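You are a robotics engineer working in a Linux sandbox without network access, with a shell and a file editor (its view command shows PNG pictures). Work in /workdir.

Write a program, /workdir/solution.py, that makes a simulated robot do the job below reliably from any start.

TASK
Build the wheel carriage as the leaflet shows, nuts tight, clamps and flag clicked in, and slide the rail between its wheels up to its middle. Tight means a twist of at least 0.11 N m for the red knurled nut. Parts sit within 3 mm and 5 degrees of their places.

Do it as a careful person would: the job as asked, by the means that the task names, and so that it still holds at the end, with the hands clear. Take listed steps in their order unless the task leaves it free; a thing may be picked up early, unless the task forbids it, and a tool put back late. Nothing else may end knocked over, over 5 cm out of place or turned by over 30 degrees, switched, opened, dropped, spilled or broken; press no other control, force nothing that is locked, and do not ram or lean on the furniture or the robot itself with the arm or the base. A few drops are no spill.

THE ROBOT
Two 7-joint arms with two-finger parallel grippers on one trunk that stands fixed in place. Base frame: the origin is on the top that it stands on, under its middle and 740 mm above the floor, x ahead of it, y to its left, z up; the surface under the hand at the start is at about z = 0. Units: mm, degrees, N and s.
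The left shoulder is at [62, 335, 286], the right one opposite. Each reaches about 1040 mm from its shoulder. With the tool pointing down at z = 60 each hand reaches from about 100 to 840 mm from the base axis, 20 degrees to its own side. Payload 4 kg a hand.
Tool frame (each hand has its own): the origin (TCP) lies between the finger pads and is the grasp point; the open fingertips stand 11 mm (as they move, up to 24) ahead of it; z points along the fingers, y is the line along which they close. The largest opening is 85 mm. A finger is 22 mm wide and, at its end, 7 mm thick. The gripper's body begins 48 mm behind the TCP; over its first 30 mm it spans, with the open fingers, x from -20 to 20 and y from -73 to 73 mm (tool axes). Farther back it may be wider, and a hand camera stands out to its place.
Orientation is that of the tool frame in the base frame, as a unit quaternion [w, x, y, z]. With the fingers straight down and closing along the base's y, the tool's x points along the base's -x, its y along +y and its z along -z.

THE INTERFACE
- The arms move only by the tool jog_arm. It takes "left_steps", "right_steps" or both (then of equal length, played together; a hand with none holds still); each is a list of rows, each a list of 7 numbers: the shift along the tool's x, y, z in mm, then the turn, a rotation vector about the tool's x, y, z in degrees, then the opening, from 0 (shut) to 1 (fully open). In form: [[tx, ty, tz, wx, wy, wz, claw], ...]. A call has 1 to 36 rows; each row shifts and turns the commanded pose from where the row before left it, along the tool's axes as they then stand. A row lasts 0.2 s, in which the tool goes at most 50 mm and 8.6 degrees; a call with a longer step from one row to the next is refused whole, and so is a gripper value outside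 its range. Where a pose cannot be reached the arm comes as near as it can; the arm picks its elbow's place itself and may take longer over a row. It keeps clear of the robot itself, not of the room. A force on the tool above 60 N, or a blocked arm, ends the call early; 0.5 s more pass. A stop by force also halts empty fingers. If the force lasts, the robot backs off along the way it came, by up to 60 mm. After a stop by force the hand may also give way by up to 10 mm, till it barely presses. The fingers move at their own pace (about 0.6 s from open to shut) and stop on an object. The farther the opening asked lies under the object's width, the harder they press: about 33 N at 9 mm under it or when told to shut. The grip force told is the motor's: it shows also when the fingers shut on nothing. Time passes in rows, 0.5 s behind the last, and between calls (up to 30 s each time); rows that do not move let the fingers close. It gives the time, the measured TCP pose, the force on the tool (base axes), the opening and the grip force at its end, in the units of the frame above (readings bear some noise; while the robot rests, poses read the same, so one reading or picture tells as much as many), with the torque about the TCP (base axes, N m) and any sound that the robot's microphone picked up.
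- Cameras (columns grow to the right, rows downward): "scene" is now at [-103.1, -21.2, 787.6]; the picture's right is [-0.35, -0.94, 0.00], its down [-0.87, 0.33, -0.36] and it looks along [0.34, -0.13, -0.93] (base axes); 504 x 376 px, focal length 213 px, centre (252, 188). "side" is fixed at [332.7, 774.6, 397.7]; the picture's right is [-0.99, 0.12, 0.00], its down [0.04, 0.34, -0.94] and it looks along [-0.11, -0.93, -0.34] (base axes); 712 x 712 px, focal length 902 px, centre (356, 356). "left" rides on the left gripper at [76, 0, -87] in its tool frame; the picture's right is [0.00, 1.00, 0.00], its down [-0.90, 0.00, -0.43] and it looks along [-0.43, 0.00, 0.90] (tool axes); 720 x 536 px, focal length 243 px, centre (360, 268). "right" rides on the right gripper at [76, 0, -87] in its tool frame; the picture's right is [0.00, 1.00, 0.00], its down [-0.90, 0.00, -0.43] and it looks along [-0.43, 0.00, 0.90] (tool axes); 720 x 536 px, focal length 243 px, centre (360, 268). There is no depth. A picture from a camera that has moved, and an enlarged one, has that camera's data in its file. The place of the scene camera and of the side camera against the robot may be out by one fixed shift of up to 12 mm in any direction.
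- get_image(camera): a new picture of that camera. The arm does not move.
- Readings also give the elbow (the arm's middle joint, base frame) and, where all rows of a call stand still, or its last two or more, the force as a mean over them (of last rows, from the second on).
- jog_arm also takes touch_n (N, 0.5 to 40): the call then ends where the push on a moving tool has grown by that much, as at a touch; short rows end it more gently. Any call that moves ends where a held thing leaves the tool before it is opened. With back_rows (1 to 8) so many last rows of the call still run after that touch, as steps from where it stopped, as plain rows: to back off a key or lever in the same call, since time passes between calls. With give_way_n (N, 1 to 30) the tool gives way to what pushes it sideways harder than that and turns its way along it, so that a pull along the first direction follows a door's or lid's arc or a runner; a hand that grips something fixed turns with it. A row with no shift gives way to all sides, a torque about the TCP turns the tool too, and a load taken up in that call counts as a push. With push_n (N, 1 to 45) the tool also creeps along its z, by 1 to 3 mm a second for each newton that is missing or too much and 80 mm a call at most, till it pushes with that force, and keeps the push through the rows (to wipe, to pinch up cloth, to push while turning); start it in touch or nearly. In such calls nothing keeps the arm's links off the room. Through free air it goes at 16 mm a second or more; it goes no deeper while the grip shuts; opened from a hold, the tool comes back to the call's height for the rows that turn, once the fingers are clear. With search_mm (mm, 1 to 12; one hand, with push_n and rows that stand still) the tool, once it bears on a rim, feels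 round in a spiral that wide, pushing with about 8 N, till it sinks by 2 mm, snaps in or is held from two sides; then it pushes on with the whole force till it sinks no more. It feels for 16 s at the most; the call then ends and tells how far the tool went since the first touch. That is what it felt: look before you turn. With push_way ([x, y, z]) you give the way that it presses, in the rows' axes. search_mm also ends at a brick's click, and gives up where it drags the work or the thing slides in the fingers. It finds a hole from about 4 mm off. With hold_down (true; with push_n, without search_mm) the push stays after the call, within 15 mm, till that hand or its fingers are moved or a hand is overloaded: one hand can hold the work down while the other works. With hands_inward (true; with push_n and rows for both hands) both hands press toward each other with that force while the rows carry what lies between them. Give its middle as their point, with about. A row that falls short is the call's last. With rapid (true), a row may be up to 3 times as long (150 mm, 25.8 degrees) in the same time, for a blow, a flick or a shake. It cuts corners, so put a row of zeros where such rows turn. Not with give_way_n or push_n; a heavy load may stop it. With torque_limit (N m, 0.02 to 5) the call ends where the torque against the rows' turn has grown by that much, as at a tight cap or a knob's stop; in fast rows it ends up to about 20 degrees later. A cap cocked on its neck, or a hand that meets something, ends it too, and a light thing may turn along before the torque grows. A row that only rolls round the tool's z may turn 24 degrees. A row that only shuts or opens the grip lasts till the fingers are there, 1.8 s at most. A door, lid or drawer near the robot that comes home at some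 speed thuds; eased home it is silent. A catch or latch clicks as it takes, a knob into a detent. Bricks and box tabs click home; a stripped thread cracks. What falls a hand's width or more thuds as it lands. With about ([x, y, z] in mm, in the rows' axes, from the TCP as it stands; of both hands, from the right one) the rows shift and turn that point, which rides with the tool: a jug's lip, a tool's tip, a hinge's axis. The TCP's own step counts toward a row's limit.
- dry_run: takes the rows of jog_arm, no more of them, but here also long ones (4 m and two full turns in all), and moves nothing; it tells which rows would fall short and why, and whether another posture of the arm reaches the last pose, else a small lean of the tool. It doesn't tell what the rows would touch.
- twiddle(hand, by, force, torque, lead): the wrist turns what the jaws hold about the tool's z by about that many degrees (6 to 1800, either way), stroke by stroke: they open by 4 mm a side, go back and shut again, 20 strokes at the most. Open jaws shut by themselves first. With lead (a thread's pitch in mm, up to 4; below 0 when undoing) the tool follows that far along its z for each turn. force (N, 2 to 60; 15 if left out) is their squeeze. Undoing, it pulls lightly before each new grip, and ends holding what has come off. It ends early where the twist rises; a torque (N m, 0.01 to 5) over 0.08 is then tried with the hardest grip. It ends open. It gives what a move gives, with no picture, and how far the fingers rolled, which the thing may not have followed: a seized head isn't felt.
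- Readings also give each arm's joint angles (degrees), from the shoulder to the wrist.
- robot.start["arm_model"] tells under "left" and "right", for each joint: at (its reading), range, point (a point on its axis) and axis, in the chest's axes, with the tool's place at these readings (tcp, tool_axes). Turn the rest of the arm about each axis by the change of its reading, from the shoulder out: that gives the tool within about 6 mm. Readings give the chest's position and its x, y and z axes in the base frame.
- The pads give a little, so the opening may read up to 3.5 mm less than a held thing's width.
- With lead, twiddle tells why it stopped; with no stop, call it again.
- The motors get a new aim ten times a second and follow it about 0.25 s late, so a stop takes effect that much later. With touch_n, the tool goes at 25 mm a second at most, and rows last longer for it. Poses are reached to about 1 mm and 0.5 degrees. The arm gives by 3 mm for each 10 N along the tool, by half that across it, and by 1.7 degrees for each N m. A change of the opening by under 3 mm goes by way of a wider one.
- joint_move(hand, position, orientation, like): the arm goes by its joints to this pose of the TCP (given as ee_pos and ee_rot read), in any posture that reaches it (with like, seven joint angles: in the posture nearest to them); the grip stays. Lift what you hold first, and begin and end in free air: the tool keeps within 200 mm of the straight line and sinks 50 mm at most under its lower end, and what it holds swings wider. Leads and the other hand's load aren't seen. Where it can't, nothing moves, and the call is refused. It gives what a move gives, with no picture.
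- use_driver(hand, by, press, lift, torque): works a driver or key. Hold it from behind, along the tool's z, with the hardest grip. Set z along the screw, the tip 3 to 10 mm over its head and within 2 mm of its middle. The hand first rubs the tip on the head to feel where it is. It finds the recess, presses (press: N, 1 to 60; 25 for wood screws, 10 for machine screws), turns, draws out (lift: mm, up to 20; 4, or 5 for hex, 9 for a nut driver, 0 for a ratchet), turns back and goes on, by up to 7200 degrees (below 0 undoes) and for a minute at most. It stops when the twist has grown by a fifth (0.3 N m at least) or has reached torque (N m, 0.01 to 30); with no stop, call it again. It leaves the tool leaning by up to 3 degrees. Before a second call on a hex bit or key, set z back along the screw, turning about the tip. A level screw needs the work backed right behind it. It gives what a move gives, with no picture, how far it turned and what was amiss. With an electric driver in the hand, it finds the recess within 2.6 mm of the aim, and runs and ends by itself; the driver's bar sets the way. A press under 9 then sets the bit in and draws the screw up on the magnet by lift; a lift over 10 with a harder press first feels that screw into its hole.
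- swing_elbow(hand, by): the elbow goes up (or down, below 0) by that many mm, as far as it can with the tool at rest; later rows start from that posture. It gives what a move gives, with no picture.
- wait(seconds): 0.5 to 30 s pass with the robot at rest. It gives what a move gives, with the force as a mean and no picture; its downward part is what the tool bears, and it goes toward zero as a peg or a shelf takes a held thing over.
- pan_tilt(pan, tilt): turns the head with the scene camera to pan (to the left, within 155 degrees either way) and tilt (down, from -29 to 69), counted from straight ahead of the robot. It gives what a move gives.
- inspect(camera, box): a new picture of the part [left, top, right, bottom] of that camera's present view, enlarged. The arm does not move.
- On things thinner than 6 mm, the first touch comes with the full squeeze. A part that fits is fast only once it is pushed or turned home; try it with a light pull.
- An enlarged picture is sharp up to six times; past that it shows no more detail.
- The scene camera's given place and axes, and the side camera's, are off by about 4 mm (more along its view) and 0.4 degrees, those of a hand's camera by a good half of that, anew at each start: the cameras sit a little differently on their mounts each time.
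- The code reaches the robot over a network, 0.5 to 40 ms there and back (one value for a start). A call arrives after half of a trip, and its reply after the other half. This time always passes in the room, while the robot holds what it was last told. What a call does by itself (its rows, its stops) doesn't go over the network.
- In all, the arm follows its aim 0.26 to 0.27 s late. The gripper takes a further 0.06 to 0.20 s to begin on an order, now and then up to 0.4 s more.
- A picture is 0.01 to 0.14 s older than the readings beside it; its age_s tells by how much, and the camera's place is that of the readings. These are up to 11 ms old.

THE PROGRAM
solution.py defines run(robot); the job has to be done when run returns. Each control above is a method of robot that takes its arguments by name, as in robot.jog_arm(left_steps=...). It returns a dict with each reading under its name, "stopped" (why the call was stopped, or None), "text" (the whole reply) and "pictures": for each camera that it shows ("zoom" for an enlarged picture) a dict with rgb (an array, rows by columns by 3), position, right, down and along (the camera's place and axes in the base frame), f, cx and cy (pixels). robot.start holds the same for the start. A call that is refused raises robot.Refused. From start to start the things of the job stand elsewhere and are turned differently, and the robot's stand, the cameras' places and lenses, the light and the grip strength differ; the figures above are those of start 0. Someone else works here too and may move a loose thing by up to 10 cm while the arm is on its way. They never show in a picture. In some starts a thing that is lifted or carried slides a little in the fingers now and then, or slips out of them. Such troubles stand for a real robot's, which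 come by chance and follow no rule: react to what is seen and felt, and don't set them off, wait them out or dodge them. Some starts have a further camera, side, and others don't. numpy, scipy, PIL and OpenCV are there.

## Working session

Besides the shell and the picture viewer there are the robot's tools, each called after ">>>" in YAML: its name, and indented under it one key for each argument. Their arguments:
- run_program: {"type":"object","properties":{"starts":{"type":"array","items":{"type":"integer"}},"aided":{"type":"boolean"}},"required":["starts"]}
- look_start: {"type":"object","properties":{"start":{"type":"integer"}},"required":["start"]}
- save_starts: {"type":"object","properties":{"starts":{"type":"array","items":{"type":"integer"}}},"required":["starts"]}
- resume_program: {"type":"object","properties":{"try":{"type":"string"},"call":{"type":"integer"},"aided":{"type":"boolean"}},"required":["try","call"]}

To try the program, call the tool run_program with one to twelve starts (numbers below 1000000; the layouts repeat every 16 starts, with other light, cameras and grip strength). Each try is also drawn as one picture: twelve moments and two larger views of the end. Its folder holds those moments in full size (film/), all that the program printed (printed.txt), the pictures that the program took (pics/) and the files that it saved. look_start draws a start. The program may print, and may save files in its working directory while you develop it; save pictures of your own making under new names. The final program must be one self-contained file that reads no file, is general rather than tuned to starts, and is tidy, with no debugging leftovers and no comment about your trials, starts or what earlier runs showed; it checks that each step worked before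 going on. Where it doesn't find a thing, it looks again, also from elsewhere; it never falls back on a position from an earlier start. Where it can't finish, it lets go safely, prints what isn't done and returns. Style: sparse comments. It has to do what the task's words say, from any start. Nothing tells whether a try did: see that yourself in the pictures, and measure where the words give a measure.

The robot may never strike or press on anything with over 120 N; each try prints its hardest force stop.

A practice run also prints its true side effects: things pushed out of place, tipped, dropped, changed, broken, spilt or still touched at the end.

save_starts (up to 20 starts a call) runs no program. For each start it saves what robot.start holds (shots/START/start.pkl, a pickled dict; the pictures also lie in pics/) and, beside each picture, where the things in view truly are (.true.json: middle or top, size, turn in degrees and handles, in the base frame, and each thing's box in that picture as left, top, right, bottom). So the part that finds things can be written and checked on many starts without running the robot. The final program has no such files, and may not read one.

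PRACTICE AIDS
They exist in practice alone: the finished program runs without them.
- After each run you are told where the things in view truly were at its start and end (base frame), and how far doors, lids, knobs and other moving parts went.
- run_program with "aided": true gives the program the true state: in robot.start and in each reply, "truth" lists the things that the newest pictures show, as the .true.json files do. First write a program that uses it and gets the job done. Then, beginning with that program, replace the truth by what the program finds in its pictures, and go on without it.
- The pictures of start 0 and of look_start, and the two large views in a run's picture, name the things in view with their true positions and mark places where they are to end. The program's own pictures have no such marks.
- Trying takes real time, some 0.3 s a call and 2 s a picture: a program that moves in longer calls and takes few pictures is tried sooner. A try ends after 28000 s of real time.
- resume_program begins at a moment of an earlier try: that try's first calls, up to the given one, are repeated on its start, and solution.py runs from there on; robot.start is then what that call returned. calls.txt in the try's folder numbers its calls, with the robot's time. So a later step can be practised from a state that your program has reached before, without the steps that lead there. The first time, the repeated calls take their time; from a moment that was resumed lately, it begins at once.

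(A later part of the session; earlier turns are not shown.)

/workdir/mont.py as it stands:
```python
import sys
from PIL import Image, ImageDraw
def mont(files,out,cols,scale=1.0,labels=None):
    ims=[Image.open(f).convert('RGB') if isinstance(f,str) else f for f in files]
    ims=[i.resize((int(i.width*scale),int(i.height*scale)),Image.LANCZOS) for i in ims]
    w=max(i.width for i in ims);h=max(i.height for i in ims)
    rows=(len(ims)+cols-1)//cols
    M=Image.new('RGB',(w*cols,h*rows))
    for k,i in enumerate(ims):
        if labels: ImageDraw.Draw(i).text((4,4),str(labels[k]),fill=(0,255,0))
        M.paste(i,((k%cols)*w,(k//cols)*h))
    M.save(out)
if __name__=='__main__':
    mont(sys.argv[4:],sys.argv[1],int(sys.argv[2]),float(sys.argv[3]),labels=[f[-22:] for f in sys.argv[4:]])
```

```bash
cd /workdir && cat dev/p7_build.py
```

```text
# ---------------------------------------------------------------- the job

DECK, RAIL_LEVEL, NUT_LEVEL, THREAD_START = 46.0, 21.0, 52.0, 57.2
OVERHEAD = 88.0
RAIL_RUN = 152.0
POKES = [np.zeros(3)] * 2 + [radius * heading(a) for radius, first in ((1.2, 0), (2.3, 30)) for a in np.array([0, 180, 60, 240, 120, 300]) + first]


class Builder(Handler):
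    """The leaflet's steps."""

    def __init__(self, robot):
        super().__init__(robot)
        self.jolted = False

    def prepare(self):
        self.find_workplace()
        for arm in self.arms:
            self.unfold(arm)
            self.park(arm)
        for arm in sorted(self.arms, key=lambda arm: -norm(arm.shoulder - self.jig[:3, 3])):
            if arm.carriage is None:
                self.calibrate(arm)
        if not self.usable():
            raise Trouble("the jig cannot be measured")
        self.use(self.arm if self.arm.carriage is not None else self.usable()[0])
        self.survey()

    def covers(self):
        """The bodies that hide the top plate's edges or blend with them."""
        things = [thing for thing in self.mounted() if thing.kind in (NUT, CLAMP, FLAG, RAIL)]
        return [body for thing in things + [self.held] * bool(self.held) for body in thing.bodies]

    def measure_carriage(self, views, by_plate):
        """The carriage only rests in the jig and shifts a little, so it is measured before each part."""
        old = self.arm.carriage
        if by_plate:
            share, deck = refine(views, PLATE, raised(old, DECK), [1, 1, 0, 0, 0, 1.5], covers=self.covers())
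            new = raised(deck, -DECK)
        else:
            x, share = fit_edges(views, [(bolt_shapes(self.tops), "light")], lambda x: old @ level(*x[:2], 0, x[2]),
                                 np.zeros(3), (1.5, 0.8, 0.5), lambda x: 0.4 * x / [1, 1, 1.5], self.held.bodies)
            new = old @ level(*x[:2], 0, x[2])
        if share < 0.15 and not by_plate and not self.wanted[PLATE]:
            return self.measure_carriage(views, True)
        if share < 0.15:
            raise Trouble("the carriage is not in its place in the jig")
        if share > 0.35:
            for arm in self.arms:
                if arm.carriage is not None:
                    arm.carriage = arm.carriage @ inv(old) @ new

    def look_across(self):
        """Pictures of the carriage from both its sides."""
        arm, views = self.arm, []
        middle = moved(arm.carriage, [0, 0, 40])
        for side in (90, -90):
            if self.view_from(middle, 150, bearing(arm.carriage[:2, 0]) + side, 0, [arm]):
                views.append(arm.look(middle, 210))
        if len(views) < 2:
            raise Trouble("the carriage cannot be looked at")
        return views

    def see_deck(self, views):
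        """The top plate's pose, however the carriage stands."""
        deck = raised(self.arm.carriage, DECK)
        starts = [T for view in views for _, T in match(view, PLATE, moved(deck, PLATE.middle), [DECK + 2], 35)]
        starts = [deck] + [T if T[:3, 0] @ deck[:3, 0] > 0 else T @ turn(z=180) for T in starts]
        fits = [refine(views, PLATE, T, [6, 6, 4, 5, 5, 10], T, (6, 4, 2, 1, 0.5), [moved(T @ inv(deck), body) for body in self.covers()])
                for T in starts]
        return max(fits, key=lambda fit: fit[0])[1]

    def reseat(self):
        """After a jolt, looks whether the carriage still sits between the jig's guides. If not, sets it back by its top plate."""
        if not self.jolted or self.wanted[NUT] == NUT.count:
            return
        self.back_off()
        for arm in self.usable():
            arm.carriage = arm.home
        arm, hold = self.arm, downward([0, 0, tip_length(58) - 4], 0)
        for _ in range(4):
            views = self.look_across()
            seen, home = self.see_deck(views), raised(arm.home, DECK)
            off = inv(home) @ seen
            aside, turned = norm(off[:2, 3]), abs(bearing(off[:2, 0]))
            if off[2, 3] < 1.3 and aside < 2.5 and turned < 3:
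                break
            lift = 5 if aside < 6 and turned < 10 else 16
            path = [raised(seen, 45), seen, raised(seen, lift - 2), raised(home, lift), raised(home, -3)]
            ways = self.ways([path, [T @ turn(z=180) for T in path]], hold, 76, self.surroundings(), 0)
            best = self.take_best([way._replace(opening=76) for way in ways if way.arm is arm])
            if best is None or arm.line(best.poses[1], 5, 2, touch_n=5):
                raise Trouble("the carriage has left its place and cannot be reached")
            arm.grip(0)
            for T in best.poses[2:]:
                arm.follow(arm.steps(arm.aim, T, 1.5, 2), 1, touch_n=6 if T is best.poses[-1] else 15)
            arm.follow([arm.aim] * 3, push_n=8, search_mm=4)
            arm.grip(76)
            self.back_off()
        self.measure_carriage(views, True)
        self.jolted = False

    def bring(self, kind, seat, bolt=None):
        """Fetches a part and holds it above the carriage. Gives the one of its like seats that suits the hand."""
        def place_for(thing):
            seats = kind.copies(self.arm.carriage @ seat)
            return Place([[raised(T, OVERHEAD - seat[2, 3]), T] for T in seats], self.carriage_solids(thing, bolt), None)

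        self.reseat()
        self.fetch(kind, place_for)
        return inv(self.arm.carriage) @ self.carry(place_for(self.held))

    def take_aim(self, seat):
        """From above and a little behind the seat, measures the carriage and how the part is held."""
        arm, thing = self.arm, self.held
        above = raised(arm.carriage @ seat, OVERHEAD - seat[2, 3]) @ thing.hold
        back = unit(np.cross(above[:3, 1], UP)) * (50 if thing.kind.large else 0)
        arm.line(arm.within_reach(shift(*back) @ above), 12, 2)
        arm.settle()
        self.still_held()
        view = arm.look((thing.middle + moved(arm.carriage, [0, 0, 55])) / 2, 150 if thing.kind.large else 95)
        self.check_hold(view)
        thing.pose = view.tool @ inv(thing.hold)
        self.measure_carriage([view], thing.kind in (CLAMP, FLAG))

    def hover(self, pose):
        """Brings the held part exactly to a pose just below it. False if it touches something."""
        for _ in range(2):
            height = self.lower(pose, 4, 6)
            if not self.arm.reply["stopped"]:
                self.arm.settle()
            elif height > 1.5:
                return False
        self.arm.line(pose @ self.held.hold)
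        return True

    def has_caught(self):
        """Draws the held part up a little. If the carriage comes along, the part is fast in it and is lowered again."""
        arm, deck = self.arm, raised(self.arm.carriage, DECK)
        arm.line(raised(arm.aim, 6), 2, 2)
        self.still_held()
        if self.held.kind not in (NUT, CLAMP, FLAG):
            return False
        view = arm.look(deck[:3, 3], 110)
        _, seen = max((refine([view], PLATE, raised(deck, lift), [1, 1, 2, 2, 2, 1.5], covers=self.covers()) for lift in (0, 5, 10)),
                      key=lambda fit: fit[0])
        caught = moved(inv(seen), self.held.middle)[2] < moved(inv(deck), self.held.middle)[2] - 2.2
        if caught:
            self.jolted = True
            *aside, down = (deck - seen)[:3, 3]
            arm.line(shift(*aside) @ arm.aim, 1, 1, touch_n=4)
            self.lower(shift(*aside, down - 3) @ self.held.pose, 1, 4)
        return caught

    def feel_in(self, seat):
        """Lowers the held part above its seat, and round it, till it slips over the bolt's tip. None if it catches there."""
        for k, aside in enumerate(POKES):
            if k < 2:
                self.take_aim(seat)
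            mouth = shift(*aside) @ raised(self.arm.carriage @ seat, BOLT_TIP - seat[2, 3])
            if self.hover(raised(mouth, 3)) and self.lower(raised(mouth, -6), 1.5, 6) < 2.5:
                return shift(*aside) @ self.arm.carriage @ seat
            if self.has_caught():
                return None
        raise Trouble(f"the {self.held.kind.name} does not go in")

    def push_home(self, pose, slack):
        """Lowers a part on its bolt till it rests no more than slack above a pose."""
        for aside in POKES[1:5]:
            if self.lower(shift(*aside * 0.6) @ raised(pose, -3), 2 if self.held.kind is NUT else 4, 7) < 3 + slack:
                return
            self.arm.line(raised(self.arm.aim, 2))
        if self.lower(pose, 2, 7) > 7 and not self.has_caught():
            raise Trouble(f"the {self.held.kind.name} sticks on its bolt")

    def fell_into(self, seat):
        """Whether the part that has just slipped has dropped into a seat. If so, it is held again."""
        last = self.lost.pose
        pose = min(self.lost.kind.copies(self.arm.carriage @ seat), key=lambda T: norm(rotvec(inv(T) @ last)))
        return norm((pose - last)[:2, 3]) < 8 and norm(rotvec(inv(pose) @ last)) < 10 and self.regrip(pose)

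    def build_in(self, seat, rise):
        thing = self.held
        self.let_go(rise)
        self.wanted[thing.kind] -= 1
        self.built.append(Thing(thing.kind, seat))

    def thread(self, kind, bolt=None):
        """Puts a ring on a bolt, or the plate on all three, and lowers it till it rests."""
        seat = shift(*(BOLTS[bolt] if bolt is not None else (0, 0)), self.tops[bolt or 0])
        try:
            seat = self.bring(kind, seat, bolt)
            if (pose := self.feel_in(seat)) is not None:
                self.push_home(pose, 7 if kind is NUT else 2)
        except Slipped:
            if not self.fell_into(raised(seat, 5 * (kind is NUT))):
                raise
        if kind is NUT:
            self.build_in(at(seat, [*seat[:2, 3], THREAD_START]), 0)
        else:
            self.build_in(seat, 80 - seat[2, 3])
        for k in range(3) if bolt is None else [bolt]:
            self.tops[k] += kind.size[2]

    def straddle(self, nut, bolt):
        """Brings upright, open fingers round a nut. The strokes need an arm that is not folded up tightly."""
        def cramp(arm):
            return 8 * shortage(norm(arm.reach(arm.carriage @ nut.pose @ grasp)) - 250, 90)

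        arm, grasp = self.arm, downward([0, 0, 3.5 + tip_length(18)], 0)
        near = norm(arm.aim[:3, 3] - (arm.carriage @ nut.pose @ grasp)[:3, 3]) < 8
        if cramp(arm) or not near or angle_between(arm.aim[:3, 2], -UP) > 3:
            self.back_off()
            paths = [[raised(T, 40), T] for T in NUT.copies(arm.carriage @ nut.pose)]
            ways = self.ways(paths, grasp, 27, self.carriage_solids(None, bolt), 2.5)
            if not self.take_best([way._replace(price=way.price + cramp(way.arm), opening=27) for way in ways]):
                raise Trouble("the nut cannot be reached from above")
            arm = self.arm
            arm.line(arm.aim, still=2)
            arm.settle()
            self.measure_carriage([arm.look(moved(arm.carriage, [0, 0, 55]), 95)], True)
        arm.line(downward((arm.carriage @ nut.pose @ grasp)[:3, 3], bearing(arm.aim[:2, 0])), 4, 1, touch_n=6)

    def screw_on(self, bolt):
        """Puts a nut on a bolt and turns it down to the plate."""
        if self.tops[bolt] < BOLT_TIP:
            self.thread(NUT, bolt)
        nut = self.built[-1]
        self.reseat()
        self.straddle(nut, bolt)
        arm, pose = self.arm, self.arm.carriage @ nut.pose
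        if presence(arm.look(pose[:3, 3], 60), NUT, pose) < 0.2:
            self.built.pop()
            self.wanted[NUT] += 1
            self.tops[bolt] = NUT_LEVEL
            raise Trouble("the nut did not stay on its bolt")
        self.tighten(nut, bolt)

    def tighten(self, nut, bolt):
        arm, tight = self.arm, False
        while not tight and arm.pose[2, 3] > NUT_LEVEL + 1.2 + tip_length(18):
            reply = arm.note(self.robot.twiddle(hand=arm.side, by=1800, lead=0.8, torque=0.17))
            tight = "torque asked for" in (reply["stopped"] or "")
            if reply["stopped"] and not tight:
                break
        arm.lose_aim()
        arm.opening = 28
        arm.line(raised(arm.aim, 40), 10)
        arm.unwind()
        view = arm.look(moved(arm.carriage, [*BOLTS[bolt], 58]), 70)
        _, seen = refine([view], NUT, arm.carriage @ at(nut.pose, [*BOLTS[bolt], NUT_LEVEL + 1]), [0.5, 0.5, 5, 0, 0, 0])
        nut.pose = at(nut.pose, [*BOLTS[bolt], max(seen[2, 3], NUT_LEVEL)])
        if not tight or seen[2, 3] > NUT_LEVEL + 3.8:
            raise Trouble("the nut is not tight on the plate")

    def press_in(self, seat):
        """Feels the held part's peg into a slot till it snaps."""
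        arm = self.arm
        for force in (12, 18, 25):
            self.take_aim(seat)
            mouth = raised(arm.carriage @ seat, 6)
            if not self.hover(raised(mouth, 3)):
                break
            arm.snapped = False
            self.lower(raised(mouth, -2), 1, 3)
            if not arm.snapped:
                arm.follow([arm.aim] * 3, push_n=force, search_mm=4, push_way=(-arm.aim[2, :3]).tolist())
                arm.note(self.robot.wait(seconds=1))
            if arm.snapped or self.has_caught():
                return
            arm.line(raised(arm.aim, 10), 5)
        raise Trouble(f"the {self.held.kind.name} does not click in")

    def click_in(self, kind, slot):
        seat = shift(*slot, DECK)
        for arm in self.arms:
            arm.snapped = False
        try:
            seat = self.bring(kind, seat)
            self.press_in(seat)
        except Slipped:
            self.arm.note(self.robot.wait(seconds=1))
            if not (self.arm.snapped and self.fell_into(seat)):
                raise
        self.carriage_height = 78
        self.build_in(seat, 45)

    def check_rail(self):
        """Measures how the rail sits in the fingers. Its pitch is less plain to see, so a slight one is ignored."""
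        view, rail = self.arm.picture(), self.held
        pose = view.tool @ inv(rail.hold)
        flat, pitched = (refine([view], RAIL, pose, [0, 1, free, 0, free, 1], pose, (4, 2.5, 1.2, 0.5))[1] for free in (0, 8))
        droop = moved(inv(pose) @ pitched, [100, 0, 0])[2]
        rail.hold = inv(pitched if abs(droop) > 3.5 else flat) @ view.tool

    def rail_place(self, rail):
        """The ways in from either side. They run along the jig, for the carriage lines up in its guides when it is pressed."""
        seats = RAIL.copies(at(self.jig, self.arm.carriage[:3, 3] + (RAIL_LEVEL - 0.4) * UP))
        paths = [[T @ shift(-RAIL_RUN, 0, 30), T @ shift(-RAIL_RUN), T] for T in seats]
        body = np.c_[RAIL.skin, np.zeros(len(RAIL.skin))]
        paths = [path for path in paths if gaps(self.surroundings(rail), path, body).min() > 2]
        if not paths:
            raise Trouble("there is no room for the rail")
        return Place(paths, self.carriage_solids(rail), None)

    def guide_rail(self, seat):
        """Takes the held rail along its line, by stages, to a seat. False if it meets something."""
        for along in (-105, -50, -4, 0):
            goal = seat @ shift(along)
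            self.lower(goal, 3, 7)
            if norm(self.held.pose[:3, 3] - goal[:3, 3]) > 8:
                return False
            self.arm.settle()
        return True

    def push_rail(self, home):
        """Slides the held rail in. It is let go pressed towards the pair of wheels, lest it drop out of one of them."""
        arm = self.arm
        for aside in ((0, 0), (0, 1.5), (0, -1.5), (1.2, 0), (-1.2, 0), (0, 3), (0, -3), (0, 4.5)):
            self.check_rail()
            seat = home @ shift(0, *aside)
            self.hover(seat @ shift(-RAIL_RUN))
            if self.guide_rail(seat):
                across = arm.carriage[:3, 1]
                arm.line(at(turn(z=0.6 * (home[:3, 1] @ across)) @ arm.aim, arm.aim[:3, 3]))
                arm.line(shift(*4 * across) @ arm.aim, 1, 1, touch_n=3)
                return self.build_in(inv(arm.carriage) @ home, 45)
            arm.line(seat @ shift(-RAIL_RUN) @ self.held.hold, 6)
        raise Trouble("the rail does not go in between the wheels")

    def clear_rail(self):
        """Takes a rail that has slipped on its way in by its sunken end and draws it clear of the carriage."""
        pose = at(self.lost.pose, [*self.lost.pose[:2, 3], 5])
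        along, across, _ = (inv(pose) @ self.arm.carriage)[:3, 3]
        if abs(across) < 10 and -10 < along < RAIL_RUN - 8 and self.lost.pose[2, 3] < 30 and self.regrip(pose):
            self.arm.line(pose @ shift(along - RAIL_RUN - 10) @ self.held.hold, 6)

    def see_rail(self):
        """The rail's pose, from pictures taken on both its sides."""
        arm, views = self.arm, self.look_across()
        self.measure_carriage(views, True)
        u = np.arange(-140, 140, 0.2)
        lines = moved(arm.carriage, [[[x, v, RAIL_LEVEL + 19] for x in u] for v in range(-8, 9, 2)])
        blue = np.sort(sample(views[-1].likeness(RAIL), views[-1].project(lines)), 0)[-3] > 0.5
        if not blue.any() or abs(np.ptp(u[blue]) - RAIL.size[0]) > 10:
            raise Trouble("the rail is not to be seen in the carriage")
        middle = arm.carriage @ shift(u[blue][[0, -1]].mean(), 0, RAIL_LEVEL + 9)
        fits = [refine(views, RAIL, middle @ turn(y=pitch) @ shift(*-RAIL.middle), [6, 2, 3, 0, 5, 3], middle, (6, 4, 2.5, 1.2, 0.5),
                       [moved(arm.carriage, block(82, 60, 16, 52))]) for pitch in (-4, 0, 4)]
        return max(fits, key=lambda fit: fit[0])[1]

    def draw_rail(self, seen):
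        """Takes the rail by one end and draws it out of the carriage. Gives its seat."""
        arm, hold = self.arm, downward([-64, 0, 2 + tip_length(20)], 0)
        place, paths = self.rail_place(None), []
        for _, out, home in place.paths:
            pose = min(RAIL.copies(seen), key=lambda T: norm(rotvec(inv(home) @ T)))
            paths.append([raised(pose, 45), pose, out, home])
        best = self.take_best([way._replace(opening=34) for way in self.ways(paths, hold, 34, place.solids[:-1], 0) if way.arm is arm])
        if best is None or arm.line(best.poses[1], 5, 2, touch_n=4):
            raise Trouble("the rail's end cannot be reached")
        arm.settle()
        arm.line(best.poses[1])
        self.held, self.span, self.grasped = self.built.pop(), 20, arm.grip(0)
        self.held.hold, self.wanted[RAIL] = hold, 1
        arm.follow(arm.steps(arm.aim, best.poses[3], 1, 0.7) + arm.steps(best.poses[3], best.poses[2], 8))
        return best.part

    def fit_rail(self):
        """Slides the rail in, anew if need be, till it lies level with its middle between the wheels."""
        self.reseat()
        try:
            if self.wanted[RAIL]:
                self.fetch(RAIL, self.rail_place)
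                self.push_rail(self.carry(self.rail_place(self.held)))
            for _ in range(3):
                seen = self.see_rail()
                off = inv(self.arm.carriage) @ seen
                along, _, height = moved(off, RAIL.middle) - RAIL.middle - RAIL_LEVEL * UP
                if abs(along) < 1.8 and -2.8 < height < 0.8 and norm(rotvec(off)) < 3:
                    return
                self.push_rail(self.draw_rail(seen))
        except Slipped:
            self.clear_rail()
            raise
        raise Trouble("the rail does not stay level at its middle")

    def steps(self):
        bolts = ["the lone bolt", "the first bolt of the pair", "the second bolt of the pair"]
        steps = [("find the jig and the parts", self.prepare)]
        for kinds in ([HEX, SPACER, SPACER], [WHEEL] * 3, [SPACER] * 3):
            steps += [(f"put a {kind.name} on {bolts[k]}", self.thread, kind, k) for k, kind in enumerate(kinds)]
        steps.append(("put the top plate on", self.thread, PLATE))
        steps += [(f"screw a nut tight on {bolts[k]}", self.screw_on, k) for k in range(3)]
        steps.append(("click the sensor flag in", self.click_in, FLAG, FLAG_SLOT))
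        steps += [("click a belt clamp in", self.click_in, CLAMP, slot) for slot in CLAMP_SLOTS]
        return steps + [("slide the rail in up to its middle", self.fit_rail)]

    def attempt(self, step, *arguments):
        """Tries a step till it has worked. Gives the last trouble if it does not."""
        last, patience = None, 18
        while patience > 0:
            try:
                if last and self.jig is not None:
                    self.back_off()
                step(*arguments)
                return None
            except (Trouble, self.robot.Refused, ValueError, cv2.error) as trouble:
                last = trouble
                patience -= 1 if isinstance(trouble, Slipped) else 3
                self.jolted |= self.wanted[NUT] < NUT.count and not isinstance(trouble, Slipped)
        return last

    def withdraw(self):
        if self.jig is not None:
            self.attempt(self.back_off)
            self.attempt(self.park, self.arm)


def run(robot):
    builder = Builder(robot)
    steps = builder.steps()
    for k, (_, step, *arguments) in enumerate(steps):
        if trouble := builder.attempt(step, *arguments):
            print(f"Stopped: {trouble}. Not done:", "; ".join(name for name, *_ in steps[k:]) + ".")
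            break
    builder.withdraw()
```

```bash
cd /workdir && python - <<'E'
import glob
from mont import mont
from PIL import Image
for name,k in (('a',-1),('b',-2)):
    fs=[];lb=[]
    for s in range(200,212):
        f=sorted(glob.glob(f'runs/043_start{s}/pics/*_zoom.png'),key=lambda p:int(p.split('/')[-1].split('_')[0]))[k]
        im=Image.open(f).convert('RGB'); w,h=im.size
        im=im.crop((int(w*.2),int(h*.2),int(w*.8),int(h*.8))).resize((400,400),Image.LANCZOS)
        fs.append(im);lb.append(s)
    mont(fs,f'end043_{name}.png',4,1.0,lb)
E
```

```text
(no output)
```

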